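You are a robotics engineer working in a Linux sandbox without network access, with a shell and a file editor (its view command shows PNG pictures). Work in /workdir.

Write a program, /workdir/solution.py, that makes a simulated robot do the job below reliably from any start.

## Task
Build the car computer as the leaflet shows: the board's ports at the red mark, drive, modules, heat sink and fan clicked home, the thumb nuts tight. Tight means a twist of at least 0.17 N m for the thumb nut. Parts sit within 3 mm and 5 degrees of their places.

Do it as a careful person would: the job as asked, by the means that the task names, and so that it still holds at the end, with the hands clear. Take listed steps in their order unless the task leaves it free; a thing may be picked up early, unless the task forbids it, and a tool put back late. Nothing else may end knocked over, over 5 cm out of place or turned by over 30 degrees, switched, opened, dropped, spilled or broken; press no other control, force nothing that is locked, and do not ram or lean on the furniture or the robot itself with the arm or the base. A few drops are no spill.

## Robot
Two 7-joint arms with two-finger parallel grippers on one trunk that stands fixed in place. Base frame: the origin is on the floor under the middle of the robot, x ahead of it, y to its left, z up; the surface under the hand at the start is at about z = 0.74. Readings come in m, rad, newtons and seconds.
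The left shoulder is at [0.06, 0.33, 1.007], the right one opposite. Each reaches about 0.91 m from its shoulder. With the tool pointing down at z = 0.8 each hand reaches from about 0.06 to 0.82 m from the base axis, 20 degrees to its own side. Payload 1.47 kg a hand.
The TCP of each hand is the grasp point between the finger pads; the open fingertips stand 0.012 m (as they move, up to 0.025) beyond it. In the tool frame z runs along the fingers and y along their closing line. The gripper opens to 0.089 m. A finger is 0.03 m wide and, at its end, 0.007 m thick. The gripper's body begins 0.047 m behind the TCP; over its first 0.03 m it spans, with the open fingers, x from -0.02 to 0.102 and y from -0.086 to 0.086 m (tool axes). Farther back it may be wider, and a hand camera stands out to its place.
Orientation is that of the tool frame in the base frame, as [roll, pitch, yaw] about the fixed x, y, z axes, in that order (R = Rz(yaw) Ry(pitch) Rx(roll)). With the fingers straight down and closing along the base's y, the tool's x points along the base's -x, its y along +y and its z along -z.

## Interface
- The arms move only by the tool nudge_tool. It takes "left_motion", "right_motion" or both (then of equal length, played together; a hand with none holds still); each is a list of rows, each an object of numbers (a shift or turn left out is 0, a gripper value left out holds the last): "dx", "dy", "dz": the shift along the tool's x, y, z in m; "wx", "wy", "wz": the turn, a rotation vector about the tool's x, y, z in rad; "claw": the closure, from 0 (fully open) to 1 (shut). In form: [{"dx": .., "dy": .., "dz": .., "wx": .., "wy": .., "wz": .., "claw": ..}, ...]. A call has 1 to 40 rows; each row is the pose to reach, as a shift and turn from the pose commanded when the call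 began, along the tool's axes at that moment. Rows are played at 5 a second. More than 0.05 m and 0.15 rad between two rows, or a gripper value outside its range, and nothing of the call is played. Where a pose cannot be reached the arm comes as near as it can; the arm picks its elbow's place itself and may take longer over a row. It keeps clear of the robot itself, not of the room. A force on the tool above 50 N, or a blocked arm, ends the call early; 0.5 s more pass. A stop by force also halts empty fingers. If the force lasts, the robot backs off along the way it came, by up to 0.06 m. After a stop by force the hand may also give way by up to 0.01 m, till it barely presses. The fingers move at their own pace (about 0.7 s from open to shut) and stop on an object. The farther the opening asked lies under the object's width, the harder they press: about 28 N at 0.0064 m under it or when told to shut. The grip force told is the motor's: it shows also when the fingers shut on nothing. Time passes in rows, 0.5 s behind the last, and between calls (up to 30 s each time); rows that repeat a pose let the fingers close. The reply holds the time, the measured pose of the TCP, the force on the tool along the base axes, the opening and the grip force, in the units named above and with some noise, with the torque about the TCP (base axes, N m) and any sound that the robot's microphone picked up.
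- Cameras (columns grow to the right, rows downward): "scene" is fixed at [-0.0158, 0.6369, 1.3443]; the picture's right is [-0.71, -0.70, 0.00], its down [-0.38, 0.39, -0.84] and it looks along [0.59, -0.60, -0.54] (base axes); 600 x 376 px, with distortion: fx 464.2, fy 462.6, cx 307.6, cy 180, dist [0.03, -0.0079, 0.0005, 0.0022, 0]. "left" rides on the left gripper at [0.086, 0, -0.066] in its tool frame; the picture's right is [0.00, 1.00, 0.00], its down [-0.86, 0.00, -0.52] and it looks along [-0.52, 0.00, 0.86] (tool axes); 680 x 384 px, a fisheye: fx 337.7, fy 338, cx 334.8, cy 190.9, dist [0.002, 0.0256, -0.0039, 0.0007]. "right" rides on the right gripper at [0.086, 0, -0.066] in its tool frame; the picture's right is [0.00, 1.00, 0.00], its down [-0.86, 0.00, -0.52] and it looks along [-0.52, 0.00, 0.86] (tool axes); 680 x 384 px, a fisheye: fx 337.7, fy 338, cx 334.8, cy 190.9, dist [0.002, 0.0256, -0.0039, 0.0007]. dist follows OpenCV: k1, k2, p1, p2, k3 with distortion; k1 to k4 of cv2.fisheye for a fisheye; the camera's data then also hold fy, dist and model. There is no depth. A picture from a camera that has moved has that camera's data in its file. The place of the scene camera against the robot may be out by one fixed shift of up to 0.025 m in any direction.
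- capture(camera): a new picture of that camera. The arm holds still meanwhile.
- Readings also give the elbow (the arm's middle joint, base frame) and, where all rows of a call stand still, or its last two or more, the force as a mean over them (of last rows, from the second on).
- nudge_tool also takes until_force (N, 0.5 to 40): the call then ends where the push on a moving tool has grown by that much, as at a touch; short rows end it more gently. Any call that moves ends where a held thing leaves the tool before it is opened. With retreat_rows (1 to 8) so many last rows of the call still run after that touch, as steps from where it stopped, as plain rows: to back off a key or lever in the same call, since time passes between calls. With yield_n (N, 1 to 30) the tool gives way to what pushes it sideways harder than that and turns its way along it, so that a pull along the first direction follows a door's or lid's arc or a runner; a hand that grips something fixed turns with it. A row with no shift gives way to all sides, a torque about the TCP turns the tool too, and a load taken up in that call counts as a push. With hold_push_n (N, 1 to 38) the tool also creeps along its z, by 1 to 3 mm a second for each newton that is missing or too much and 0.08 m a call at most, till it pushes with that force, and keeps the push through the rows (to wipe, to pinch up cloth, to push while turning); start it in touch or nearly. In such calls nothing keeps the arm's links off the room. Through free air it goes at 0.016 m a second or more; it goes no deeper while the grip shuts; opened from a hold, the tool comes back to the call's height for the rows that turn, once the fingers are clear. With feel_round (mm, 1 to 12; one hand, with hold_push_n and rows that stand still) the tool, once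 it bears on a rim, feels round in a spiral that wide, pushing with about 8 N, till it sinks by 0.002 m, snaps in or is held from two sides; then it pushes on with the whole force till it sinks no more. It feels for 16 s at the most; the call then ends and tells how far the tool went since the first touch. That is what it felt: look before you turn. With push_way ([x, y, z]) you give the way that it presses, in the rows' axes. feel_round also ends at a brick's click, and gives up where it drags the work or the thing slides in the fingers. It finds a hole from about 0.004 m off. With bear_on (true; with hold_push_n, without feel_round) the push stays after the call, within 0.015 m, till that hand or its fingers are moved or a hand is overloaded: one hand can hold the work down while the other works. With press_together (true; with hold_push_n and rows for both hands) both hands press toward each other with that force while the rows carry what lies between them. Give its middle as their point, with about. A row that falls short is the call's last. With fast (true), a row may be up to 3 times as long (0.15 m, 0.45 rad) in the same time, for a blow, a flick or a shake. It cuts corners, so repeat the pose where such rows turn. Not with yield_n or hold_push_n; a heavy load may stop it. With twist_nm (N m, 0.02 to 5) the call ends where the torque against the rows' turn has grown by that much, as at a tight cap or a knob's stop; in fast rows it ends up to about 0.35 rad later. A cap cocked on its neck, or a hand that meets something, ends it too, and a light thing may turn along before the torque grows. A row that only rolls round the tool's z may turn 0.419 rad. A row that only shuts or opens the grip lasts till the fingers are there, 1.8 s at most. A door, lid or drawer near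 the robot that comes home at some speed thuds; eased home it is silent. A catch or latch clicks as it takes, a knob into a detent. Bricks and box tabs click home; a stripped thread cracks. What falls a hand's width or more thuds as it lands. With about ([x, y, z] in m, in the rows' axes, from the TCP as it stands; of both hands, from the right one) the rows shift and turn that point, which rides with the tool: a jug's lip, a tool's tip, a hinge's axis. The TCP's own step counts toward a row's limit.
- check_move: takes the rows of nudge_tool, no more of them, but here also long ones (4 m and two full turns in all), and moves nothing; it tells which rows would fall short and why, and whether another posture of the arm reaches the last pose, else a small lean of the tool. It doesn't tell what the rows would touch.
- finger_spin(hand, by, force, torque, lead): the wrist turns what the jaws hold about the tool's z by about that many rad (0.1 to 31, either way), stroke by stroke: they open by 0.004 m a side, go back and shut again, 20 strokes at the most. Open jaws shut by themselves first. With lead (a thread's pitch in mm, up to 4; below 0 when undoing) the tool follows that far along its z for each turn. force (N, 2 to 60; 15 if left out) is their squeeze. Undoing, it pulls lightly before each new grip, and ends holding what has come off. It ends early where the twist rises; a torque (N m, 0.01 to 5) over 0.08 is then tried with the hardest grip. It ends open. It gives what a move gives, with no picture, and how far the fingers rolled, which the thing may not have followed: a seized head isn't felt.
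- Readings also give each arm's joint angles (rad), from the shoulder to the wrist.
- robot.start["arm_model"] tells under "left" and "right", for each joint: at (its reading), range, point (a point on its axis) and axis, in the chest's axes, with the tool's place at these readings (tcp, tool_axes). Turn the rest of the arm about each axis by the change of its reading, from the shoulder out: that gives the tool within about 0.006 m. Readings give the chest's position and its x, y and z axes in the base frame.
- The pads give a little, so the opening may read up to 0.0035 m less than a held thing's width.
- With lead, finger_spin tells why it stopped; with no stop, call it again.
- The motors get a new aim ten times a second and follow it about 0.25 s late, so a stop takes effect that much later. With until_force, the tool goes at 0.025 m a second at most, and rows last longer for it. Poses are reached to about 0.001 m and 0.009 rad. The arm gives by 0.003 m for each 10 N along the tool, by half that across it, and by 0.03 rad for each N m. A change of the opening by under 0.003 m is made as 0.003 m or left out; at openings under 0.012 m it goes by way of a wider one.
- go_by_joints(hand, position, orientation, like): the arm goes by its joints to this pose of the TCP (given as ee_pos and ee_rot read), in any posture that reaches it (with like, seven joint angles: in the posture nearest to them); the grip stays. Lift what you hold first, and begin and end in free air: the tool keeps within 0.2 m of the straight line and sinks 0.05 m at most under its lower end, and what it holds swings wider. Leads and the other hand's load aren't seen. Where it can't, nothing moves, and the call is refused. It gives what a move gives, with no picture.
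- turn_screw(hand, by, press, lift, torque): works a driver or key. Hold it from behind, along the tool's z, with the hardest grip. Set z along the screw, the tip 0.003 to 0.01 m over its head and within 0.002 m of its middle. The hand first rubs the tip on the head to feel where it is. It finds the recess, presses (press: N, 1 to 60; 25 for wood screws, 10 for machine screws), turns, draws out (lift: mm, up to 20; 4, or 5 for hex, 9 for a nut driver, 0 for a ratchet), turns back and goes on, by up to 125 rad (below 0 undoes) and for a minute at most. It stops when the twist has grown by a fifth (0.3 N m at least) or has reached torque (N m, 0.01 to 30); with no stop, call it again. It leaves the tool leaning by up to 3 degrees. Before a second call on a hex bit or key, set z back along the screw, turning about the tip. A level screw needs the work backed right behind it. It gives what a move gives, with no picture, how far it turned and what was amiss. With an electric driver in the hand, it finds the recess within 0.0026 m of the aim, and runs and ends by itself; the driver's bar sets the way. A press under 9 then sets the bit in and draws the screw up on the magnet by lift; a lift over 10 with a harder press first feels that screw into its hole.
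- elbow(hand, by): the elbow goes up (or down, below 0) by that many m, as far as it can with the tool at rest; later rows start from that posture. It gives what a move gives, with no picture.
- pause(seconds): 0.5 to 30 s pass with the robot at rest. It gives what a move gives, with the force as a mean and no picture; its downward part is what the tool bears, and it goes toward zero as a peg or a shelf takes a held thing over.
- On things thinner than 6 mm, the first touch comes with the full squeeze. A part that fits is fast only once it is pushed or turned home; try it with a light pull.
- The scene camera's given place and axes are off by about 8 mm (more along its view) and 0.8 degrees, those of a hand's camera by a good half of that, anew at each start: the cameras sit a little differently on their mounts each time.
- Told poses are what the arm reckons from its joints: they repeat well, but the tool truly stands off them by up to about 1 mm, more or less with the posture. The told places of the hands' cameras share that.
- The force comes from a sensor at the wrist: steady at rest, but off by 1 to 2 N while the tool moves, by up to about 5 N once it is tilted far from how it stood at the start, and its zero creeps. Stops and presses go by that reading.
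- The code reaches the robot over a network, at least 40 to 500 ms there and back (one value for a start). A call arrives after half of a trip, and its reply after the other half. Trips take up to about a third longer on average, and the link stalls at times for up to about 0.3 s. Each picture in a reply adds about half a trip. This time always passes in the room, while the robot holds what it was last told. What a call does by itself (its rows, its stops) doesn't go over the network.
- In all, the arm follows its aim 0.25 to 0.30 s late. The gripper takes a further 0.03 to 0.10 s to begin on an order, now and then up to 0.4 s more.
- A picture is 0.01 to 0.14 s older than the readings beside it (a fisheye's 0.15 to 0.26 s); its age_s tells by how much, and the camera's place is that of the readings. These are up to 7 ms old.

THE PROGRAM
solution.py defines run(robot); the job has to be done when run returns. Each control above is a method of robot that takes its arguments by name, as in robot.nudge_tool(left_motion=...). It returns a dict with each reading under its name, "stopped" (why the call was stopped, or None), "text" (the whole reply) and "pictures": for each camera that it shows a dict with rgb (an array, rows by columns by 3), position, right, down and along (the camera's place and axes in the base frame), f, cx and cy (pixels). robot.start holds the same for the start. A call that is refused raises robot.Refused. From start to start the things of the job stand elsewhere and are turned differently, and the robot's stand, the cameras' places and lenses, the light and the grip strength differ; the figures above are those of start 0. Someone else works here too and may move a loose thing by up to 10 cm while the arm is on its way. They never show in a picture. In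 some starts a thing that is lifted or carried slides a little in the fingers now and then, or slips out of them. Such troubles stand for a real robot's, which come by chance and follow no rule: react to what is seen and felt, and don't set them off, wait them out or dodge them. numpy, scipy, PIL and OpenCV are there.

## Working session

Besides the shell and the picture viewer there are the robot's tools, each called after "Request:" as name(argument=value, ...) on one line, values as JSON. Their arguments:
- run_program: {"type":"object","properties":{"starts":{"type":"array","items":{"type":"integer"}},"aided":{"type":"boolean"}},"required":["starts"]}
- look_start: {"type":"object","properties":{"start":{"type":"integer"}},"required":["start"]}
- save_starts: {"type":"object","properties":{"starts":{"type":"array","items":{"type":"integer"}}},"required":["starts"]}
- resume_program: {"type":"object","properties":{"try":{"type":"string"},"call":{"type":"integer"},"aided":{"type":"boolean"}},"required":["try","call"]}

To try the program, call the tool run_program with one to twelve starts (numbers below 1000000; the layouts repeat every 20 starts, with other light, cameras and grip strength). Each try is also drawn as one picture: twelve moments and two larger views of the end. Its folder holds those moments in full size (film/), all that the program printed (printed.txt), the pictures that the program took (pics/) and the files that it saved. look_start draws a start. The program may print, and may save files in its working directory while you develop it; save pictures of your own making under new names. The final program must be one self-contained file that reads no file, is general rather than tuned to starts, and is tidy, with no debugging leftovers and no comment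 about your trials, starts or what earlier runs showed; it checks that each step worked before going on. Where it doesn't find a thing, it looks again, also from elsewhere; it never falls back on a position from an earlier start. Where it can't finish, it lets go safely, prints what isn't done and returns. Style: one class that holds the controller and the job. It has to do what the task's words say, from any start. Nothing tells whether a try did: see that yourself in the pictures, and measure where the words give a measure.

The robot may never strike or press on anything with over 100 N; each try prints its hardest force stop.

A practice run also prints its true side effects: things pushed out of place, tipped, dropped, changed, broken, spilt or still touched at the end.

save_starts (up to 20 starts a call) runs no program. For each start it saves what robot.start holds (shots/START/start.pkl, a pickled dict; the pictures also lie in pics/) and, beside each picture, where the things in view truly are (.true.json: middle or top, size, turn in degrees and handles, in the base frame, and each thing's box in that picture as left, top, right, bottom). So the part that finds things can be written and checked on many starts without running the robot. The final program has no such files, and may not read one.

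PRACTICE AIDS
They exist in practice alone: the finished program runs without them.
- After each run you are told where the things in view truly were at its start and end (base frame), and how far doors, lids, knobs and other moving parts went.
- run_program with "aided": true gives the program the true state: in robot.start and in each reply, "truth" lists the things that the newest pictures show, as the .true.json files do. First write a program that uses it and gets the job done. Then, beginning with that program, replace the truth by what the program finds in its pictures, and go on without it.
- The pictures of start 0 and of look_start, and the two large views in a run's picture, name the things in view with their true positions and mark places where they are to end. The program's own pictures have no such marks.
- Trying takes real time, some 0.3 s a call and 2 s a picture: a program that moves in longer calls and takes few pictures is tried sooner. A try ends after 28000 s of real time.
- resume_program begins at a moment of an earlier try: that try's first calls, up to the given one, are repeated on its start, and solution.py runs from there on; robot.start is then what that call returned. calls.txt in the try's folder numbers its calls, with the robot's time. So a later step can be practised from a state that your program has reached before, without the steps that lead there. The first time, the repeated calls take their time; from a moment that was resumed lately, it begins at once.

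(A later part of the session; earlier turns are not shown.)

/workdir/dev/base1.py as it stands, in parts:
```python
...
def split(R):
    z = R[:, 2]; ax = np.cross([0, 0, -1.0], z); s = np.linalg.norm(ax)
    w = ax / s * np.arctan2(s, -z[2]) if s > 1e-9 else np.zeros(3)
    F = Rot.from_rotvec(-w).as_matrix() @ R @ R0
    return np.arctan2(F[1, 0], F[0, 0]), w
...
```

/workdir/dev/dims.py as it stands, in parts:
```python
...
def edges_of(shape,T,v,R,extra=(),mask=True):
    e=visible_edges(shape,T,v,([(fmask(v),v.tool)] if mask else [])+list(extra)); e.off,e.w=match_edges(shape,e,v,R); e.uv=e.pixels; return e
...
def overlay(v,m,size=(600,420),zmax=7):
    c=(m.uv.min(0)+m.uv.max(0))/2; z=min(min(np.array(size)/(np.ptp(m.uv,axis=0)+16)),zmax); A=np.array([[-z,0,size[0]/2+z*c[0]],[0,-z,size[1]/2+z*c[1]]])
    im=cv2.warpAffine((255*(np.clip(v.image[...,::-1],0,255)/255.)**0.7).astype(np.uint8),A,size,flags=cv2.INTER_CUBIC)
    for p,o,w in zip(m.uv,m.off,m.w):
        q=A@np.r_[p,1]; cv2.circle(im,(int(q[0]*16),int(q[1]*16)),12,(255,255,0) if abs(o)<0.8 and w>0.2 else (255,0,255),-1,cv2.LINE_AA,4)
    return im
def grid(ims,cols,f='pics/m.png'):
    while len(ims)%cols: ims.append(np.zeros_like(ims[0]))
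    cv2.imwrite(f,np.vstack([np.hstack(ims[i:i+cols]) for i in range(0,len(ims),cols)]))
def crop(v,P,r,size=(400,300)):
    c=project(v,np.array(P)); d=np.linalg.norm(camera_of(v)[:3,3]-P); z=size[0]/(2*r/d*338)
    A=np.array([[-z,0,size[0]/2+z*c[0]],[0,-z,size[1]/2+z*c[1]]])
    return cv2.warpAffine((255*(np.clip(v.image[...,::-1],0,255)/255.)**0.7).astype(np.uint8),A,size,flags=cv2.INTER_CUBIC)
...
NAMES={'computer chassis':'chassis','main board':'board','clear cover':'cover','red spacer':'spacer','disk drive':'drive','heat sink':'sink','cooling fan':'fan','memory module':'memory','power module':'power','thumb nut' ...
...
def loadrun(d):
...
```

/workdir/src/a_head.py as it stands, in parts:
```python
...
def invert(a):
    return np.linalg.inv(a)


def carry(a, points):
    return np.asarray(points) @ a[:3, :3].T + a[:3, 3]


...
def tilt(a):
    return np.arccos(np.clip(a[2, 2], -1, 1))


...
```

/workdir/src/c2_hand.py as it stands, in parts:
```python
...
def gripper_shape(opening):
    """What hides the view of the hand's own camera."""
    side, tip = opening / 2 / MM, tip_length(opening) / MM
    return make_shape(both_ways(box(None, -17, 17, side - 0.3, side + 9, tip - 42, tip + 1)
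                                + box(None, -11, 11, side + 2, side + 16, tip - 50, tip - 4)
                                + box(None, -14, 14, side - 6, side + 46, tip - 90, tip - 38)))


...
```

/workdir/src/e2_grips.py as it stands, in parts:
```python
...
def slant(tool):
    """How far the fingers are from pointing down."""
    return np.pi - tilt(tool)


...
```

```bash
cd /workdir; f() { sed -n "/===== $2 try 0/,/===== $3/p" runs/014_start$1/dev.txt | grep -v "hardest press\|inspect" | cut -c1-170; }; echo "#45"; f 45 sink spacer | head -60; echo "#59"; f 59 sink spacer | head -50
```

```text
#45
[ 331] ===== sink try 0 call 220
[ 346]   find sink 0.61(0.79)[494 340 758]<[0 0 1] y-89 t0/0> | rest [0.19, 0.14]
[ 346] take sink left c0.0 w46 d12 slant 0/0 open 60/60 v43
[ 362]   last 0.77/178 [ 0.3  0.6  0.4  0.   0.1 -0.2] <[0 0 1] y0 t0/0> w 45.9
[ 368]   load 0.57/0.52/161  [ 0.1  0.1 -0.4  0.   0.2 -0.1] <[0 0 1] y0 t0/0>
[ 368]   base v44 0.67/463 [ 0.1  0.7 -0.3 -0.1] <[-1  1  1] y0 t0/0>
[ 373]   load 0.61/0.58/161  [-0.1  0.  -0.2  0.  -0.3  0. ] <[-1  0  1] y0 t0/0>
[ 373]   base v45 0.70/330 [-0.1  0.1 -0.1  0.1] <[-1  0  1] y0 t0/0>
[ 378]     down [-0.1 -0.1  1.9] F [-0.5 -0.7  0.9] M [12 -2 -1]
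[ 381]     push 30.0 r0.0 [-0.  -1.5 -2.2] F [-1.9  1.  28.4] M [10 -2  0]
[ 383]     push 1.0 r0.0 [ 0.4  0.2 -2.2] F [ 0.2 -1.6  0.8] M [10 -7  0]
[ 386] ===== fan try 0 call 258
[ 402]   find fan 0.63(0.71)[489 260 754]<[0 0 0] y0 t0/0> | rest [0.17, 0.15]
[ 402] take fan left c0.4 w40 d7 slant 0/0 open 54/54 v48
[ 419]   last 0.72/86 [-0.1  0.8  0.  -0.1  0.1 -0.1] <[-1  0  0] y0 t0/0> w 40.1
[ 426]   load 0.58/0.69/86 SLID [-1.3 -0.   0.5 -0.   0.3  0. ] <[-2  0  0] y0 t0/1>
[ 426]   base v49 0.60/132 [-1.7  1.   1.  -0.5] <[-1 -2  2] y-0 t0/0>
[ 430]   load 0.64/0.60/86  [ 0.2  0.  -0.1 -0.  -0.   0. ] <[-2  1  0] y0 t0/0>
[ 430]   base v50 0.35/68 [-0.2 -0.3  0.2  0.6] <[ 0 -2  2] y0 t0/0>
[ 432]     down [-0.3 -1.   1.6] F [-0.3 -0.8  0.5] M [ 8 -7  0]
[ 435]     push 30.0 r0.0 [-1.1 -3.3  1.1] F [-2.2  0.7 30. ] M [14 -4  0]
[ 437]     push 1.0 r0.0 [ 1.6  1.9 -0.9] F [ 0.9 -1.   0.4] M [  8 -13  -3]
[ 439]   load 0.66/0.65/86  [ 0.3 -0.  -0.6  0.   0.2 -0. ] <[-2  1  0] y0 t0/0>
[ 439]   base v51 0.40/73 [-0.8 -0.3  0.8 -0.2] <[ 0 -2  3] y0 t0/0>
[ 441]   load 0.60/0.61/86  [ 0.3 -0.  -0.2  0.   0.1 -0. ] <[-2  0  0] y0 t0/0>
[ 441]   base v52 0.30/69 [ 0.2  0.1  0.  -0. ] <[ 0 -2  3] y0 t0/0>
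[ 445]     down [-0.5 -0.9  0.8] F [-1.1 -0.1  1.4] M [ 4 -9  2]
[ 462]     feel [-0.6 -3.4  0. ] F [0.7 1.4 8.5] M [ 3 -3 -7]
[ 464]     push 1.0 r0.0 [-1.2 -3.2  1.2] F [-0.5 -0.5  0.1] M [ 6 -7  1]
[ 466]   load 0.61/0.60/86  [ 0.1  0.  -0.4 -0.   0.3  0. ] <[-2  0  0] y-0 t1/0>
[ 466]   base v53 0.33/66 [-0.7 -0.7  0.  -0.1] <[-1 -2  3] y-0 t0/0>
[ 468]   load 0.59/0.59/86  [ 0.2  0.  -0.2 -0.   0.1  0. ] <[-2  1 -1] y-0 t0/0>
[ 468]   base v54 0.36/69 [ 0.2 -0.3 -0.1 -0.4] <[-1 -2  3] y-0 t0/0>
[ 474]     down [ 0.1 -2.5  0.8] F [-0.6 -0.4  0.7] M [ 7 -5  2]
[ 491]     feel [-0.2 -1.5  0.2] F [-2.1 -2.2  8.7] M [3 2 7]
[ 494]     push 30.0 r0.0 [-0.5 -3.1  0.3] F [-2.2  0.9 30.7] M [0 1 1]
[ 496]     push 1.0 r0.0 [2.1 2.  1.7] F [-0.5 -0.5 -0.1] M [ 6 -7  1]
[ 498]   load 0.59/0.61/86  [ 0.2  0.  -0.8 -0.   0.2  0. ] <[-3  1  0] y-0 t1/0>
[ 498]   base v55 0.38/80 [ 1.8  0.1  0.  -3.3] <[ 1 -2  3] y-4 t0/0>
[ 500]   load 0.58/0.56/86  [ 0.6 -0.1 -0.5 -0.   0.3  0. ] <[-2  1  0] y-0 t0/0>
[ 500]   base v56 0.29/69 [ 0.3 -0.6 -0.4 -1.4] <[ 1 -2  3] y-4 t0/0>
[ 500] TROUBLE  the sink is not where it was
[ 504] look_round [523.5  56.  827.3] v 57
[ 522]   chassis [528.6  73.9 740.1] 78.3 <[-1  0] y0 t0/0>
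[ 522] ===== fan try 1 call 338
[ 534]   load 0.70/0.70/86  [-0.  -0.  -0.2 -0.   0.6  0. ] <[-2  1 -1] y-1 t0/1>
[ 534]   base v60 0.58/131 [-0.9  1.   0.4 -0.6] <[-1 -2  0] y-0 t0/0>
[ 538]   load 0.58/0.56/86  [ 0.6 -0.  -0.4  0.  -0.1 -0. ] <[-2  0  0] y-0 t0/1>
[ 538]   base v61 0.36/64 [ 0.4  0.2  0.  -0.2] <[-1 -1  0] y-1 t0/0>
[ 544]     down [-0.1 -0.4  3.2] F [-0.2 -0.5  0.9] M [ 8 -4  1]
[ 546]     push 30.0 r0.0 [-0.6 -2.2  2.7] F [-2.2  1.  30.5] M [ 8 10  5]
[ 549]     push 1.0 r0.0 [ 1.3  1.8 -0. ] F [ 0.7 -1.1  0.9] M [ 3  3 15]
[ 551] ===== spacer try 0 call 356
#59
[ 371] ===== sink try 0 call 210
[ 388]   find sink 0.62(0.74)[387 308 758]<[1 0 1] y0 t0/0> | rest [0.17, 0.16]
[ 388] take sink left c0.0 w46 d12 slant 0/0 open 60/60 v39
[ 409]   last 0.70/178 [ 0.2  0.2  0.6 -0.   0.  -0.1] <[0 0 1] y0 t0/0> w 46.1
[ 416]   load 0.68/0.66/162  [-0.3  0.1 -0.2  0.  -0.4 -0.1] <[0 0 1] y-0 t0/0>
[ 416]   base v40 0.71/494 [-0.  -0.1  0.1  0. ] <[-1 -1  1] y-0 t0/0>
[ 421]   load 0.57/0.54/162  [ 0.1  0.3  0.1  0.2  0.4 -0.1] <[ 0 -1  1] y0 t0/0>
[ 421]   base v41 0.66/326 [ 0.2  0.2  0.4 -0. ] <[ 0 -1  1] y-0 t0/0>
[ 426]     down [-0.2 -0.4  1.4] F [-0.2  0.3  0.7] M [-1  1  0]
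[ 429]     ! 248 nudge_tool heard: snap
[ 429]     push 30.0 r0.0 [-0.2 -1.4 -3.1] F [ 0.3  0.2 26.8] M [0 4 0]
[ 431]     push 1.0 r0.0 [ 1.2 -0.1 -3.2] F [ 3.  -1.2 -0.1] M [-3  5  0]
[ 434] ===== fan try 0 call 251
[ 452]   find fan 0.61(0.68)[395 245 754]<[0 0 0] y0 t0/0> | rest [0.2, 0.14]
[ 452] take fan left c0.4 w40 d7 slant 0/0 open 54/54 v44
[ 467]   last 0.70/86 [-0.2  0.7 -0.1 -0.   0.   0.1] <[0 0 0] y0 t0/0> w 40.1
[ 474]   load 0.55/0.62/86  [-1.   0.1 -0.1 -0.   1.7  0. ] <[-1  0  0] y-0 t1/0>
[ 474]   base v45 0.50/128 [-0.4  0.2  0.5 -0.1] <[ 0 -2  2] y-0 t0/0>
[ 478]   load 0.40/0.44/86  [-0.3  0.   0.1 -0.   0.7  0.1] <[-1 -1  0] y-0 t0/1>
[ 478]   base v46 0.30/68 [-0.1 -0.4  0.4 -0.5] <[ 0 -2  2] y-0 t0/0>
[ 478] TROUBLE  the sink is not where it was
[ 482] look_round [492.2  69.8 827. ] v 47
[ 502]   chassis [489.6  52.8 740.4] -92.1 <[ 0 -1] y-0 t0/0>
[ 502] ===== fan try 1 call 290
[ 515]   load 0.56/0.62/86  [-0.9 -0.   0.6  0.   0.3 -0. ] <[-1 -1  0] y-0 t0/1>
[ 515]   base v50 0.49/131 [-1.2  1.9 -0.2 -0.2] <[-1 -2  0] y-0 t0/0>
[ 519]   load 0.40/0.41/86  [-0.   0.   0.   0.  -0.3 -0. ] <[-1 -1  0] y-0 t0/1>
[ 519]   base v51 0.41/66 [-0.2  0.1  0.1  0.5] <[-1 -2  0] y0 t0/0>
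[ 526]     down [-0.3 -0.5  3.5] F [0.  0.4 0.6] M [-4  1 -1]
[ 528]     push 30.0 r0.0 [-1.7 -3.   3.1] F [-0.6  0.  30.1] M [-2  9  0]
[ 531]     push 1.0 r0.0 [1.2 0.6 1.7] F [1.  0.1 0.8] M [-1  5 -2]
[ 533]   load 0.43/0.42/86  [-0.  -0.  -0.3 -0.   0.1  0. ] <[-1 -1  0] y0 t0/1>
[ 533]   base v52 0.39/70 [-0.5  0.1 -0.3 -0.5] <[-1 -3  0] y-0 t0/0>
[ 536]   load 0.41/0.41/86  [ 0.4  0.  -0.4  0.   0.3 -0. ] <[-1 -2  0] y-0 t0/1>
[ 536]   base v53 0.37/65 [ 0.2  0.8 -0.4  0.5] <[-2 -3  0] y0 t0/0>
[ 542]     down [-0.5 -0.5  4. ] F [0.1 0.5 0.8] M [-6  2 -2]
[ 547]     ! 319 nudge_tool the left tool went since the first touch: [-0.001, 0.003, -0.0032] | heard: snap | stopped in row 3 (left hand): it sank and bears again, or i
[ 547]     feel [ 2.3 -0.6  0.5] F [0.5 0.1 1.5] M [-11   2   2]
[ 550]     push 1.0 r0.0 [ 2.2 -0.7  0.6] F [-0.2  0.5  0.5] M [-6  4 -1]
[ 553] ===== spacer try 0 call 322
```

```bash
cd /workdir; f() { sed -n "/===== $2 try 0/,/===== $3/p" runs/014_start$1/dev.txt | grep -v "hardest press\|inspect" | cut -c1-150; }; echo "#46"; f 46 sink spacer | head -62; echo "#55"; f 55 sink spacer | head -45
```

```text
#46
[ 437] ===== sink try 0 call 236
[ 456]   find sink 0.64(0.77)[601 340 758]<[0 0 1] y0 t0/0> | rest [0.21, 0.16]
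[ 456] take sink left c0.0 w46 d12 slant 0/0 open 60/60 v43
[ 472]   last 0.75/178 [ 0.2  0.4  0.2 -0.2  0.1  0. ] <[0 0 1] y0 t0/0> w 46.1
[ 474]     ! 257 nudge_tool stopped in row 4 (left hand): the held thing left the tool; the commanded pose is now the measured one
[ 474] TROUBLE  the sink has slipped out of the fingers
[ 479] look_round [601.1 339.9 807.8] v 44
[ 494]   find sink 0.58(0.64)[599 340 756]<[ 0  0 -1] y-0 t0/0> | rest [0.26, 0.25]
[ 494]   chassis [630.   85.5 741.2] 113.4 <[ 0 -1] y0 t0/0>
[ 494] ===== sink try 1 call 268
[ 510]   find sink 0.65(0.77)[599 340 758]<[0 0 1] y0 t0/0> | rest [0.26, 0.22]
[ 510] take sink left c0.0 w46 d12 slant 0/0 open 60/60 v49
[ 530]   last 0.68/178 [ 0.2  0.4  0.5  0.1 -0.1 -0.2] <[0 0 1] y-0 t0/0> w 46.1
[ 538]   load 0.58/0.68/162 SLID [ 0.4  0.1 -0.4  0.   0.4 -0.2] <[0 0 1] y-0 t1/0>
[ 538]   base v50 0.69/467 [ 0.8  0.5 -0.2 -0.1] <[-1  0  1] y0 t0/0>
[ 544]   load 0.57/0.54/162  [-0.2  0.   0.1  0.1 -0.1  0. ] <[0 0 2] y-0 t0/1>
[ 544]   base v51 0.73/340 [-0.5 -0.3  0.3  0.1] <[0 0 1] y0 t0/0>
[ 546]     down [-0.1 -0.   1.7] F [ 0.3 -0.9  1.6] M [15  2  0]
[ 549]     ! 302 nudge_tool heard: snap
[ 549]     push 30.0 r0.0 [-0.7 -0.6 -1.3] F [-1.1  0.  27.1] M [17  6  4]
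[ 552]     push 1.0 r0.0 [ 0.7  1.2 -1.3] F [ 0.8 -0.9  1. ] M [11  4  2]
[ 555] ===== fan try 0 call 305
[ 574]   find fan 0.61(0.70)[602 260 754]<[0 0 0] y0 t0/0> | rest [0.47, 0.18]
[ 574] take fan left c0.4 w40 d7 slant 0/0 open 54/54 v54
[ 595]   last 0.70/86 [-0.   0.8 -0.1 -0.1  0.   0.1] <[0 0 0] y0 t0/0> w 40.0
[ 602]   load 0.45/0.52/86  [ 0.3  0.1 -0.3 -0.  -3.3  0. ] <[ 0 -1  1] y-1 t2/0>
[ 602]   base v55 0.62/128 [ 1.3  1.3  0.5 -0.1] <[-1  0  2] y0 t0/0>
[ 606]   load 0.31/0.41/86 SLID [ 1.4  0.   1.  -0.1 -5.5  0.2] <[ 1 -3 -1] y0 t5/2>
[ 606]   base v56 0.61/64 [-0.3 -0.1 -0.1  0.1] <[-1  0  2] y0 t0/0>
[ 614]     down [1.1 0.5 3.5] F [-0.2 -0.6  1.8] M [12  3  1]
[ 616]     push 30.0 r0.0 [ 2.4 -2.  -0.5] F [-0.3 -1.1 27.7] M [ 11   6 -19]
[ 619]     push 1.0 r0.0 [-1.6  3.5 -0.4] F [ 0.  -0.8  0.6] M [14  2  1]
[ 621]   load 0.21/0.31/86 SLID [ 2.5 -0.  -1.3 -0.  -3.4  0.1] <[ 2 -6 -1] y-0 t5/2>
[ 621]   base v57 0.69/69 [ 0.3 -0.1 -0.1  0. ] <[-1  1  2] y0 t0/0>
[ 624]   load 0.36/0.43/76  [ -3.1   0.1   4.1   0.1 -14.3  -0. ] <[ 2 -6  0] y0 t1/3>
[ 624]   base v58 0.73/62 [-0.2 -0.3  0.4 -0.2] <[0 1 2] y0 t0/0>
[ 632]     down [0.5 0.  2.1] F [ 0.2 -0.9  1.8] M [15  2  1]
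[ 649]     ! 359 nudge_tool the left tool went since the first touch: [-0.001, -0.0001, -0.0003]
[ 649]     feel [-0.3  0.1  1.9] F [ 2.2 -0.5  7.8] M [16  5  5]
[ 652]     push 30.0 r0.0 [-0.1 -0.4 -0.1] F [-0.6 -1.3 29.3] M [39 12  5]
[ 654]     push 1.0 r0.0 [-1.3  1.5  3.2] F [ 0.  -0.4  0.5] M [8 2 1]
[ 657]   load 0.35/0.36/78  [ -3.6   0.    1.3   0.1 -12.7  -0. ] <[ 2 -5 -1] y-1 t0/1>
[ 657]   base v59 0.49/88 [0.5 0.2 0.4 0.1] <[-1  1  2] y0 t0/0>
[ 660]   load 0.33/0.39/81  [ -2.3  -0.1   3.7   0.1 -14.6   0. ] <[ 3 -7 -1] y-0 t1/1>
[ 660]   base v60 0.61/64 [-0.5  0.3  0.4  0.3] <[-1  0  3] y1 t0/0>
[ 667]     down [-0.2 -2.1  0.1] F [ 0.4 -0.9  1.5] M [13  2  1]
[ 685]     ! 374 nudge_tool the left tool went since the first touch: [-0.0033, 0.003, -0.0002]
[ 685]     feel [-1.2  1.4 -0.3] F [-4.3 -0.2 10.4] M [29  3  8]
[ 687]     push 30.0 r0.0 [-1.   1.3 -0.8] F [ 0.4 -1.8 28.5] M [33 12 20]
[ 690]     push 1.0 r0.0 [-5.5  5.7  0.6] F [-0.2 -0.8  0.7] M [14 -1  2]
[ 693]   load 0.32/0.33/77  [-0.3  0.1 -1.2  0.  -1.   0. ] <[ 2 -6 -1] y-1 t1/1>
[ 693]   base v61 0.33/99 [ 0.7 -0.2 -0.1 -0.2] <[-1  1  3] y0 t0/0>
[ 695]   load 0.12/0.36/70 SLID [ -1.9  -0.    3.6   0.1 -14.6  -0. ] <[ 2 -7 -5] y-1 t15/0>
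[ 695]   base v62 0.48/67 [ 1.7  1.6 -0.1  0.1] <[-3  2  3] y1 t0/0>
[ 699]     down [0.3 1.9 1.4] F [-0.4 -0.6  1.6] M [14  3  4]
[ 717]     ! 385 nudge_tool the left tool went since the first touch: [-0.0017, 0.0031, -0.0016]
[ 717]     feel [ 0.5  4.8 -0.5] F [-2.4  4.7  8.5] M [20 21 -9]
[ 719]     push 1.0 r0.0 [-1.2  3.6  1.2] F [-0.2 -0.6  0.6] M [14  3  3]
[ 722]   load 0.18/0.30/86 SLID [ 2.5 -0.1 -3.2 -0.   3.2 -0. ] <[ 3 -8  1] y-0 t4/15>
[ 722]   base v63 0.72/50 [-1.9 -0.4  0.2 -0.2] <[-3  1  3] y0 t0/0>
[ 724]   load 0.26/0.37/86 SLID [ 0.7  0.   0.3 -0.1  2.8  0.1] <[ 3 -8  0] y0 t3/11>
[ 724]   base v64 0.79/67 [-0.2  0.2 -0.2  0. ] <[-3  1  3] y0 t0/0>
#55
[ 645] ===== sink try 0 call 385
[ 660]   find sink 0.64(0.75)[438 233 758]<[-1  1  1] y0 t0/0> | rest [0.18, 0.13]
[ 660] take sink left c0.1 w46 d12 slant 0/0 open 60/60 v66
[ 679]   last 0.62/178 [ 0.  -0.1  0.4  0.2  0.1 -0.3] <[-1  1  1] y0 t0/0> w 46.1
[ 685]   load 0.51/0.59/160 SLID [ 1.3 -0.4 -1.5 -0.1  1.  -0.1] <[0 0 2] y0 t1/0>
[ 685]   base v67 0.61/519 [-0.8 -0.4 -0.1  0.3] <[-1  0  1] y0 t0/0>
[ 690]   load 0.52/0.56/161  [ 2.1 -0.6 -1.8 -0.1  1.4 -0.1] <[-1  0  2] y0 t0/1>
[ 690]   base v68 0.61/332 [ 0.2  0.   0.1 -0. ] <[-2  0  1] y0 t0/0>
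[ 696]     down [ 0.6 -0.9  2.9] F [ 0.3 -1.1  1.2] M [ 9 -2  0]
[ 698]     ! 425 nudge_tool heard: snap
[ 698]     push 30.0 r0.0 [ 0.7 -2.4 -1.2] F [-1.6  0.5 28. ] M [9 9 0]
[ 701]     push 1.0 r0.0 [-0.9 -0.7 -1. ] F [ 0.7 -1.6  1.3] M [ 5 -2  1]
[ 703] ===== fan try 0 call 428
[ 719]   find fan 0.49(0.54)[456 155 754]<[-1  0  0] y-0 t0/0> | rest [0.15, 0.14]
[ 719] take fan left c0.6 w40 d7 slant 0/0 open 54/54 v71
[ 738]   last 0.67/86 [-0.   1.   0.  -0.  -0.1  0.1] <[-1  1  0] y-0 t0/0> w 40.0
[ 745]   load 0.48/0.54/86  [-1.2 -0.   0.5 -0.   0.8  0. ] <[-1  2  1] y0 t1/0>
[ 745]   base v72 0.45/135 [-3.1  1.   0.1 -0.2] <[-3  0  1] y0 t0/0>
[ 748]   load 0.37/0.40/86  [-1.3 -0.   0.9 -0.   0.7  0. ] <[-1  2  0] y0 t0/1>
[ 748]   base v73 0.31/67 [-0.7  0.2  0.2 -0.1] <[-4  0  1] y-0 t0/0>
[ 751]     down [ 0.6 -1.2  2.9] F [ 0.1 -0.8  1.1] M [ 8 -3  3]
[ 754]     push 30.0 r0.0 [ 1.1 -2.8  2.5] F [ 0.3 -0.6 28.3] M [13  1 -1]
[ 756]     push 1.0 r0.0 [-1.9  1.7  2.5] F [ 0.5 -2.   1.3] M [14 -4  0]
[ 758]   load 0.31/0.36/86  [  1.9   0.    0.3  -0.  -10.5   0.1] <[-2  2  0] y-0 t1/1>
[ 758]   base v74 0.36/74 [ 0.5 -0.1 -0.2 -0. ] <[-3  0  1] y-0 t0/0>
[ 760]   load 0.35/0.38/86  [-0.8 -0.   0.3 -0.   1.4  0. ] <[-1  2  0] y-0 t0/1>
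[ 760]   base v75 0.26/68 [-0.6  0.   0.1  0.3] <[-3  0  1] y-0 t0/0>
[ 760] TROUBLE  the sink is not where it was
[ 764] look_round [488.3 -33.8 826.2] v 76
[ 782]   chassis [473.1 -36.2 740.3] -160.6 <[-1  1] y0 t0/0>
[ 782] ===== fan try 1 call 483
[ 794]   load 0.52/0.52/86  [-0.3 -0.   0.1 -0.1 -0.1  0. ] <[-1  2  0] y-1 t1/1>
[ 794]   base v79 0.42/136 [-2.6  1.6 -0.1 -0.3] <[-3  1  0] y0 t0/0>
[ 798]   load 0.35/0.43/86  [  2.    0.1   1.    0.  -18.2   0.1] <[-2  2  0] y-0 t0/1>
[ 798]   base v80 0.24/67 [-0.9  0.2  0.2  0.3] <[-3  1  0] y0 t0/0>
[ 798] TROUBLE  the sink is not where it was
[ 802] look_round [488.6 -32.8 825.4] v 81
[ 820]   chassis [473.  -36.2 740.3] -160.6 <[-1  1] y0 t0/0>
[ 820] ===== fan try 2 call 502
[ 832]   load 0.48/0.46/86  [-0.3  0.   0.5 -0.  -2.2  0. ] <[-1  2  0] y-1 t0/1>
[ 832]   base v84 0.44/154 [-2.6  1.6 -0.1 -0.2] <[-3  1  0] y0 t0/0>
[ 836]   load 0.37/0.40/86  [  2.3   0.1   0.3   0.  -12.5   0.1] <[-2  2  0] y-0 t0/1>
[ 836]   base v85 0.30/67 [0.  0.6 0.  0.3] <[-3  1  0] y0 t0/0>
[ 836] TROUBLE  the sink is not where it was
[ 840] look_round [487.7 -34.2 825.6] v 86
```

```bash
cd /workdir; cat > /tmp/t3.py <<'EOF'
exec(open('dev/dims.py').read())
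ims=[]
for n,idx in ((59,(45,46)),(46,(55,56)),(55,(72,73))):
    V,eyes=loadrun(f'runs/014_start{n}')
    for i in idx:
        v=V[i]; T={k:p for k,p,h in v.meta['things']}
        P=(T['fan'][:3,3]+T['sink'][:3,3]+[0,0,0.02])/2
        ims.append(crop(v,P,0.055 if i==idx[0] else 0.04,(560,460)))
grid(ims,2)
EOF
python3 /tmp/t3.py
```

```text
(no output)
```

View /workdir/pics/m.png

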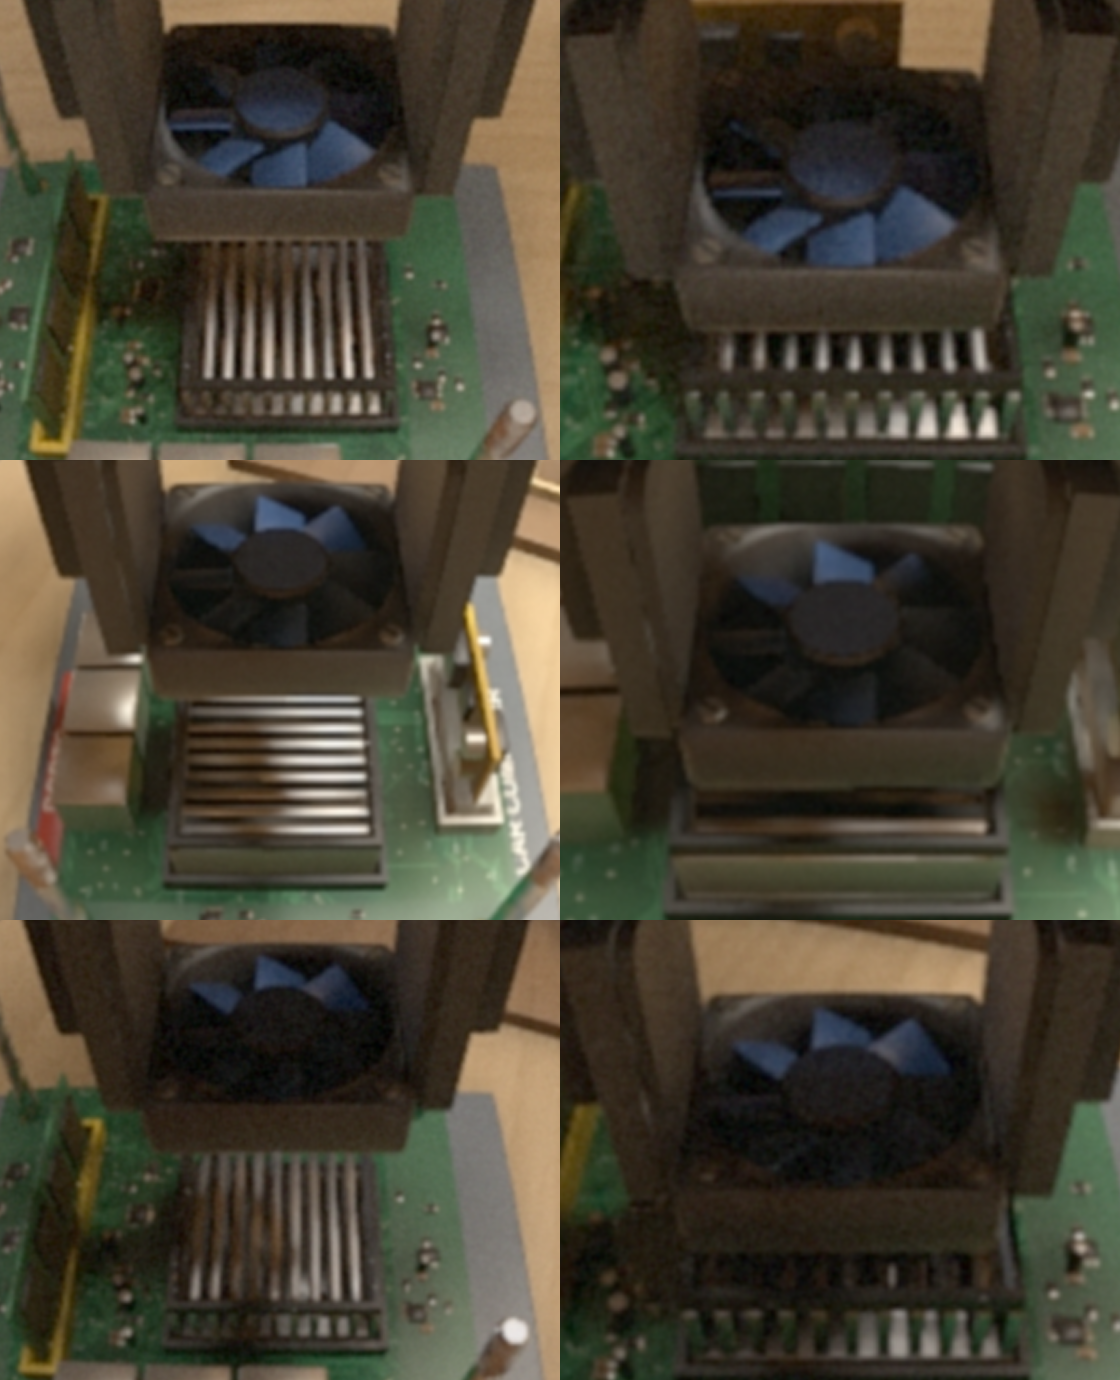

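```bash
cd /workdir; cat > dev/loads.py <<'EOF'
exec(open('dev/dims.py').read())
import glob
np.set_printoptions(precision=1)
def episodes(d):
    L=pickle.load(open(d+'/log.pkl','rb'))['views']; E=[]; cur=None
    for i,v in enumerate(L):
        held=[(k,p) for k,p,h in v['things'] if h==v['hand']]
        if v['tag'].startswith('take'): cur=None
        if held and v['tag'].split()[0] in('aim','put'):
            k,p=held[0]
            if cur is None or cur['kind']!=k: cur=dict(kind=k,at=invert(v['tool'])@p,views=[]); E.append(cur)
            P=v['tool']@cur['at']; c=carry(P,SHAPES[k].middle); T=[t for t in v['truth'] if NAMES.get(t['name'])==k]
            if T:
                t=min(T,key=lambda t:np.linalg.norm(t['centre']-c)); cur['views'].append((i,(t['centre']-c)@v['tool'][:3,:3]*1e3,t.get('tilt',0),np.degrees(tilt(P)),np.degrees(slant(v['tool'])),v['opening']*1e3))
    return E
if __name__=='__main__':
  for d in sorted(glob.glob(sys.argv[1])):
    n=0
    for e in episodes(d):
        n+=1
        if not e['views']: continue
        D=np.array([v[1] for v in e['views']]); ti=[min(abs(v[2]-v[3]),abs(180-v[2]-v[3])) for v in e['views']]
        if np.abs(D[:2]).max()>1.9 or max(ti[:2])>2.5: print(d[-2:],e['kind'],' | '.join('v%d %s t%d/%.0f s%.0f w%.1f'%v for v in e['views'][:3]))
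    print(d[-2:],n,'episodes')
EOF
python3 dev/loads.py 'runs/014_start*'
```

```text
41 board v24 [ 0.8 -0.2  6.4] t1/0 s0 w18.0 | v25 [0.7 0.5 6.2] t1/0 s1 w18.0
41 18 episodes
43 17 episodes
45 15 episodes
46 board v28 [-0.  -0.   4.5] t3/0 s0 w9.7 | v29 [-0.1  0.2  4.4] t0/3 s3 w9.7
46 17 episodes
47 nut v105 [0.8 0.3 2.9] t1/0 s0 w24.1 | v106 [0.  0.6 2.9] t1/0 s1 w24.1
47 19 episodes
49 board v28 [ 0.1 -0.1  2. ] t0/0 s23 w9.7 | v29 [ 0.3 -0.1  1.9] t0/0 s23 w9.7
49 memory v39 [-0.4 -0.7 -2.1] t0/0 s0 w3.5 | v40 [-0.3 -0.  -1.3] t0/0 s0 w3.5
49 16 episodes
50 18 episodes
53 15 episodes
54 power v33 [-1.3  0.7  2. ] t87/90 s45 w43.9
54 21 episodes
55 drive v19 [-0.2 -1.   1.9] t0/0 s0 w54.1 | v20 [-0.8 -1.1  1.7] t0/0 s0 w54.1
55 power v40 [1.9 1.1 0.1] t90/90 s34 w44.0
55 20 episodes
56 15 episodes
59 16 episodes
```

```bash
cd /workdir; grep -A1 "SLID " runs/014_start*/dev.txt | grep -v "^--" | grep -v "start46\|start55" | sed 's/runs.014_start//; s/dev.txt//' | cut -c1-130 | paste - - | awk '{print}' | cut -c1-175 | head -50; sed -n '/\[ 89.\] ===== spacer\|\[ 88.\] ===== spacer\|\[ 87.\] ===== spacer\|\[ 86.\] ===== spacer/,/\[1000\]/p' runs/014_start50/dev.txt | cut -c1-170 | head -40
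```

```text
41/:[ 195]   load 0.31/0.73/520 SLID [-0.7  0.1  5.8 -0.4 -0.2 -0. ] <[-2  0  1] y-0 t1/1>	41/-[ 195]   base v24 0.73/187 [ 1.7 -1.  -0.3 -0.2] <[-1  0] y-0 t0/0>
41/:[ 561]   load 0.47/0.55/74 SLID [ 2.5 -0.2 -0.9 -0.  -6.3  0. ] <[2 0 1] y-0 t6/0>	41/-[ 561]   base v54 0.65/120 [-1.9  0.8  0.6  0. ] <[-1  0  2] y-0 t0/0>
41/:[ 770]   load 0.59/0.69/42 SLID [-1.9 -0.   1.5  0.1  0.8  0. ] <[-3  0 -1] t1/1>	41/-[ 770]   base v71 0.85/239 [ 0.1 -0.7  0.4  0.1] <[-1  1] y-0 t0/0>
43/:[ 668]   load 0.51/0.61/26 SLID [-1.8 -0.   0.9 -0.  -0.4  0. ] <[-1 -2  0] t0/0>	43/-[ 668]   base v59 0.81/246 [-0.2 -0.1 -0.1 -0. ] <[ 0 -1] y-0 t0/0>
45/:[ 426]   load 0.58/0.69/86 SLID [-1.3 -0.   0.5 -0.   0.3  0. ] <[-2  0  0] y0 t0/1>	45/-[ 426]   base v49 0.60/132 [-1.7  1.   1.  -0.5] <[-1 -2  2] y-0 t0/0>
45/:[ 760]   load 0.37/0.53/37 SLID [-2.7  0.1  3.5  0.   2.   0. ] <[-1 -4 -3] t2/1>	45/-[ 760]   base v83 0.72/277 [ 0.2 -0.1 -0.7  0. ] <[-1  0] y0 t0/0>
47/:[ 729]   load 0.53/0.70/15 SLID [-1.7 -0.2  1.7 -0.  -2.3  0. ] <[-1 -1  1] t2/179>	47/-[ 736] inspect spacer v 63
47/:[ 880]   load 0.58/0.72/41 SLID [-2.2  0.2  3.2  0.   2.8 -0. ] <[-4 -2 -1] t3/179>	47/-[ 888] inspect spacer v 73
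47/:[1107]   load 0.50/0.62/14 SLID [-1.6 -0.1  1.4 -0.   1.   0. ] <[-2 -1  1] t1/180>	47/-[1114] inspect spacer v 90
47/:[1167]   load 0.59/0.67/31 SLID [ 0.5 -0.  -1.  -0.1 -0.9  0. ] <[0 1 2] t1/180>	47/-[1167]   base v94 0.76/330 [-0.1  0.1  0.5  0. ] <[0 0] y0 t0/0>
47/:[1290]   load 0.41/0.82/41 SLID [-0.2 -0.1  2.3 -0.  -0.2 -0. ] <[-1 -1  1] t0/1>	47/-[1290]   base v105 0.77/163 [-0.2  0.1  0.1  0.1] <[0 0] y0 t0/0>
49/:[ 717]   load 0.60/0.70/44 SLID [-2.2 -0.   1.4 -0.   0.1  0. ] <[-2 -1 -1] t0/0>	49/-[ 717]   base v68 0.84/268 [-0.1 -0.8 -0.3  0. ] <[-1  0] y-0 t0/0>
50/:[ 391]   load 0.58/0.67/57 SLID [-0.  -0.1  4.7  0.   0.  -0.2] <[ 0  0 -6] y0 t0/0>	50/-[ 391]   base v37 0.71/637 [-0.8 -0.8 -0.3 -0.3] <[0 1 1] y1 t0/0>
50/:[ 706]   load 0.27/0.65/21 SLID [-0.5 -0.  -1.5 -0.  -0.4 -0. ] <[-1 -1  1] t0/1>	50/-[ 706]   base v58 0.80/313 [ 0.4  0.2 -0.4 -0. ] <[-1 -1] y-0 t0/0>
50/:[ 777]   load 0.63/0.76/38 SLID [-1.8  0.1  1.4 -0.1 -0.  -0. ] <[-2 -1  0] t0/1>	50/-[ 777]   base v64 0.86/241 [-0.3 -0.9  0.5 -0. ] <[0 0] y-0 t0/0>
50/:[ 915]   load 0.37/0.46/43 SLID [-6.7  0.1  7.6  0.  -9.1 -0. ] <[-3 -2 -8] t9/180>	50/-[ 915]   base v74 0.74/245 [ 0.5  0.1 -0.4 -0.1] <[-1 -1] y1 t0/0>
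50/:[2008]   load 0.57/0.72/45 SLID [-2.3 -0.   1.5 -0.  -2.9  0. ] <[-2 -1  0] t3/1>	50/-[2015] inspect nut v 129
53/:[1635]   load 0.34/0.54/47 SLID [-2.3 -0.   2.5  0.  -2.1 -0. ] <[ 2 -1  2] t2/1>	53/-[1641] inspect nut v 123
54/:[1102]   load 0.40/0.76/20 SLID [-0.3 -0.  -1.7  0.   0.5  0. ] <[-1  0  1] t0/1>	54/-[1102]   base v85 0.84/338 [0.7 0.1 0.5 0. ] <[-1 -1] y0 t0/0>
54/:[1786]   load 0.42/0.62/43 SLID [-1.1 -0.1 -0.5 -0.  -5.5  0. ] <[0 1 2] t5/1>	54/-[1794] inspect nut v 126
56/:[ 611]   load 0.44/0.64/36 SLID [-1.4 -0.2 -0.3  0.  -0.4  0. ] <[0 1 0] t0/0>	56/-[ 611]   base v62 0.81/311 [ 0.4 -0.2  0.1 -0.1] <[0 1] y0 t0/0>
59/:[ 605]   load 0.54/0.66/36 SLID [-1.5 -0.   1.5 -0.   0.8 -0. ] <[-1  0 -1] t1/1>	59/-[ 605]   base v57 0.83/301 [-1.9  2.8  0.4 -0.2] <[ 0 -1] y-0 t0/0>
```

```bash
cd /workdir; cat > /tmp/t3.py <<'EOF'
exec(open('dev/dims.py').read())
ims=[]
for n,idx in ((50,(37,58,73,74)),(45,(83,40)),(43,(58,59,90)),(47,(105,)),(53,(122,)),(56,(62,))):
    V,eyes=loadrun(f'runs/014_start{n}')
    for i in idx:
        v=V[i]; H=[(k,p) for k,p,h in v.meta['things'] if h==v.hand]
        if not H: continue
        k,p=H[0]; e=edges_of(SHAPES[k],p,v,3,[(gripper_shape(v.opening),v.tool)],False)
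        im=overlay(v,e,(380,340),4.5); cv2.putText(im,f'{n} v{i} {k}',(5,15),0,0.5,(255,255,255)); ims.append(im)
grid(ims,4)
EOF
python3 /tmp/t3.py
```

```text
(no output)
```

View /workdir/pics/m.png

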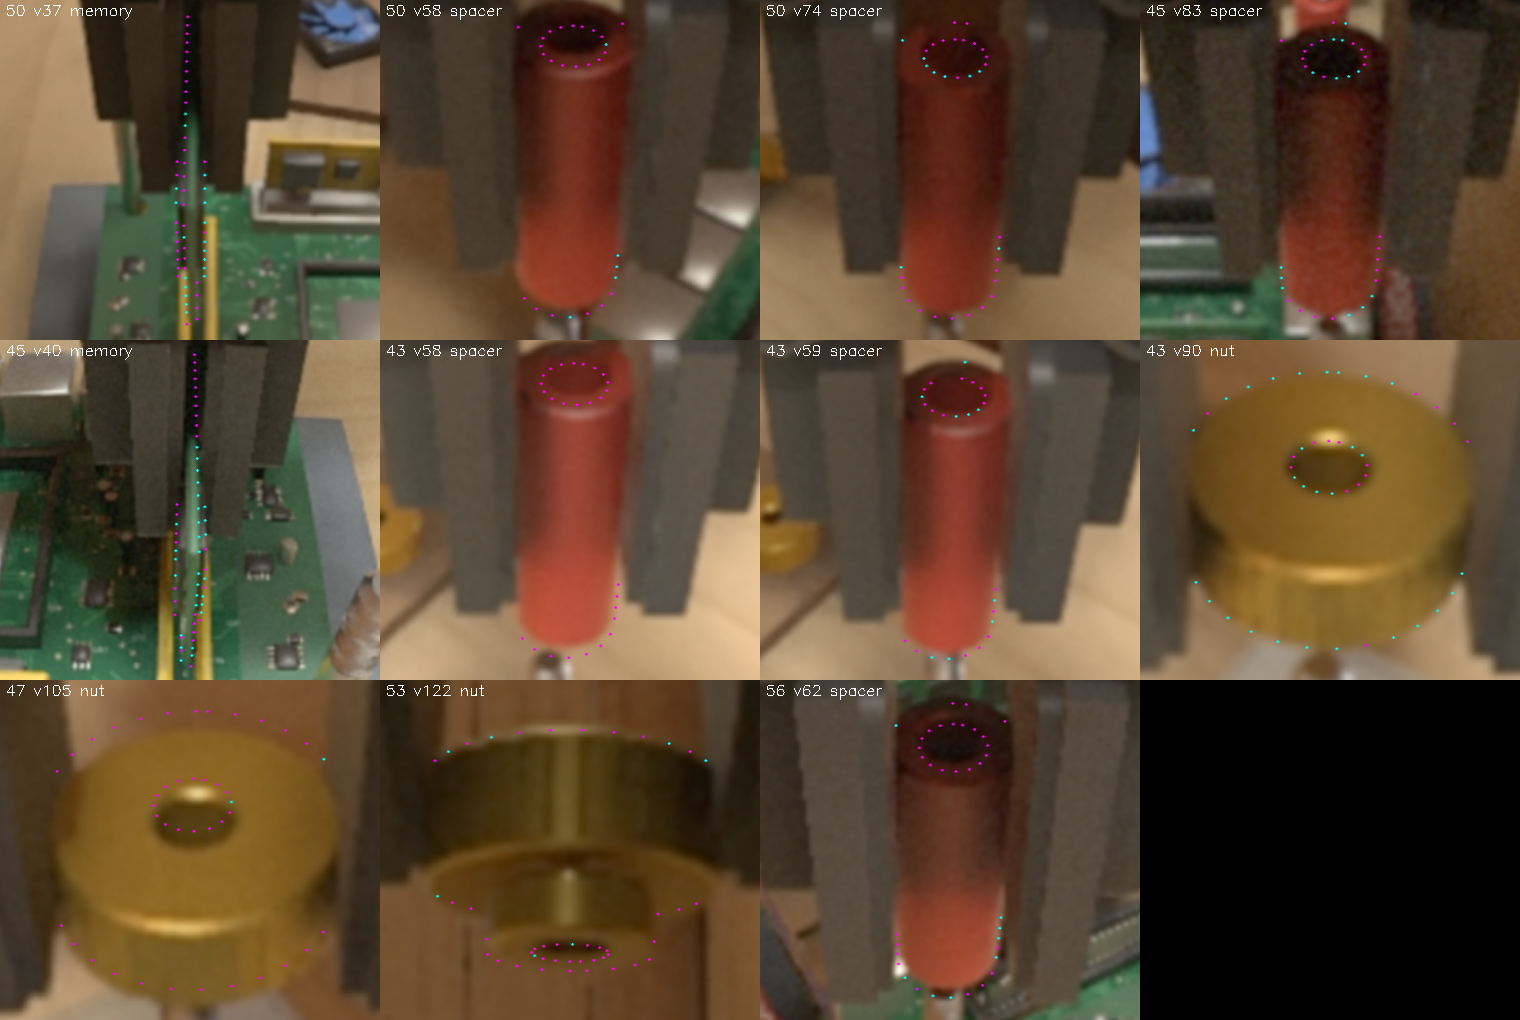

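```bash
cd /workdir; cat > dev/stat.py <<'EOF'
import sys,glob,re,collections
R=collections.defaultdict(list)
for f in sorted(glob.glob(sys.argv[1]+'/dev.txt')):
    t=open(f).read().split('=====')[1:]
    for b in t:
        k=b.split()[0]; L=[l for l in b.split('\n') if 'hardest press' not in l or 'heard' in l]
        s=''
        for l in L:
            if '  base v' in l: s+='a'
            elif ' down [' in l: s+='d'
            elif ' feel [' in l: s+='f'
            elif ' push 30' in l: s+='P'
            elif ' push 2.5' in l: s+='c'
            elif 'TROUBLE' in l: s+='!'
            elif '] put ' in l: s+='R'
            elif 'confirm' in l: s+='.'
        R[k].append(f.split('start')[1][:-8]+':'+s)
for k,v in R.items():
    c=collections.Counter(x.split(':')[1] for x in v)
    print(k,' '.join(f'{p}x{n}' if n>1 else [x for x in v if x.split(':')[1]==p][0][:34] for p,n in c.most_common()))
EOF
python3 dev/stat.py 'runs/014_start*'; grep -h "confirm" runs/014_start*/dev.txt | awk '{print}' | sed 's/.*confirm v[0-9]* //' | awk -F'[][]' '{split($2,a," "); if (a[3]>2.2 || a[3]<-1 || $1+0<0.6) print}' | cut -c1-120 | head -20;  grep -h "finger_spin" runs/014_start*/dev.txt | grep stopped | sed 's/.*fingers rolled//; s/hardest press.*far: [0-9]* |//' | sort | uniq -c | sort -rn | cut -c1-150| head -20
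```

```text
drive aadPx11 50:aadPaadf
board aad.x7 aadcd.x3 46:aadcdcd. 47:! 55:aadc.
power aadfx8 RR!x6 R!x2 RR!Rx2 41:! 41:RR!!!!R 43:Raadf
memory aadfx9 !x5 aadfPx2
sink aadPx12 46:!
fan aadPx7 aa!x3 aadPaadfx2 45:aadPaadfaadfPaa! 46:aadPaadfPaadfPaadfaadfPaadf! 46:aadPaadfaadfPa! 46:aadPaadfaadfPaadfaadfPaadfP! 46:RaadPaadfPaadfPaadfPaadfPaadfP! 46:adPaadfPaadfaadfaadfaadfP!R 54:aadPaadfP 55:aadPaa! 55:RaadPadfPaadfadfadfPadfP! 55:aadPaadfaadfaadfaadfaa!R
spacer aadcdcd.x14 aad.x14 aadcdcdcd.x4 aadcd.x4 !x4 Raadcdcd.x3 R!x2 41:Raad. 43:aadcdcdcdaadcdcdcd. 45:aadcdcdcdaadcdcdcdaadcdcdcdaadc 46:aadcdcdcdcd. 47:Raadcd. 47:RRaadcd. 49:aadcdcdcdc. 50:Raadcdcdcd.! 55:aadcdcdcd.d.
cover aad.x12
nut aad.x35 Raad.x7 !x4 aadc.x2 45:aadcd. 46:R! 46:RRaad 53:aadcdc.
0.79/66 [-0.2  0.1  2.5  0.3 -0.8  0. ] <[-1  1  3] t1/0> seat <[-1  1  0] t0/0>
0.16/66 [ 0.1  0.  10.5  0.2  0.1 -0. ] <[ 16 -92  10] t0/0> seat <[ 17 -92   0] t0/0>
0.76/66 [-0.2  0.6  2.5  0.   0.1 -0. ] <[0 0 3] t1/0> seat <[0 0 0] t1/0>
0.89/66 [ 0.5  0.9 41.4 -0.4 -0.2  0. ] <[-1  0 -1] t0/0> seat <[ -1   1 -42] t0/0>
0.79/66 [-0.6 -0.2  2.3 -0.1 -0.9 -0. ] <[1 1 2] t1/0> seat <[0 1 0] t0/0>
0.92/54 [-0.1  0.7 -1.1 -0.5 -0.1 -0. ] <[ 0 -2 -1] t0/0> seat <[ 0 -1  1] t0/0>
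      9 : 3.595 | strokes: 4 | stopped: the twist at the wrist rose to the torque asked for
      6 : 3.176 | strokes: 4 | stopped: the twist at the wrist rose to the torque asked for
      4 : 3.578 | strokes: 4 | stopped: the twist at the wrist rose to the torque asked for
      3 : 4.049 | strokes: 4 | stopped: the twist at the wrist rose to the torque asked for
      2 : 4.067 | strokes: 4 | stopped: the twist at the wrist rose to the torque asked for
      2 : 3.63 | strokes: 4 | stopped: the twist at the wrist rose to the torque asked for
      1 : 4.503 | strokes: 4 | stopped: the twist at the wrist rose to the torque asked for
      1 : 3.875 | strokes: 4 | stopped: the twist at the wrist rose to the torque asked for
      1 : 3.857 | strokes: 4 | stopped: the twist at the wrist rose to the torque asked for
      1 : 3.718 | strokes: 4 | stopped: the twist at the wrist rose to the torque asked for
      1 : 3.648 | strokes: 4 | stopped: the twist at the wrist rose to the torque asked for
      1 : 3.613 | strokes: 4 | stopped: the twist at the wrist rose to the torque asked for
      1 : 3.56 | strokes: 4 | stopped: the twist at the wrist rose to the torque asked for
      1 : 3.421 | strokes: 5 | stopped: the twist at the wrist rose to the torque asked for
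      1 : 3.403 | strokes: 4 | stopped: the twist at the wrist rose to the torque asked for
      1 : 3.386 | strokes: 4 | stopped: the twist at the wrist rose to the torque asked for
      1 : 3.368 | strokes: 4 | stopped: the twist at the wrist rose to the torque asked for
      1 : 3.351 | strokes: 4 | stopped: the twist at the wrist rose to the torque asked for
      1 : 3.211 | strokes: 4 | stopped: the twist at the wrist rose to the torque asked for
      1 : 3.194 | strokes: 4 | stopped: the twist at the wrist rose to the torque asked for
```

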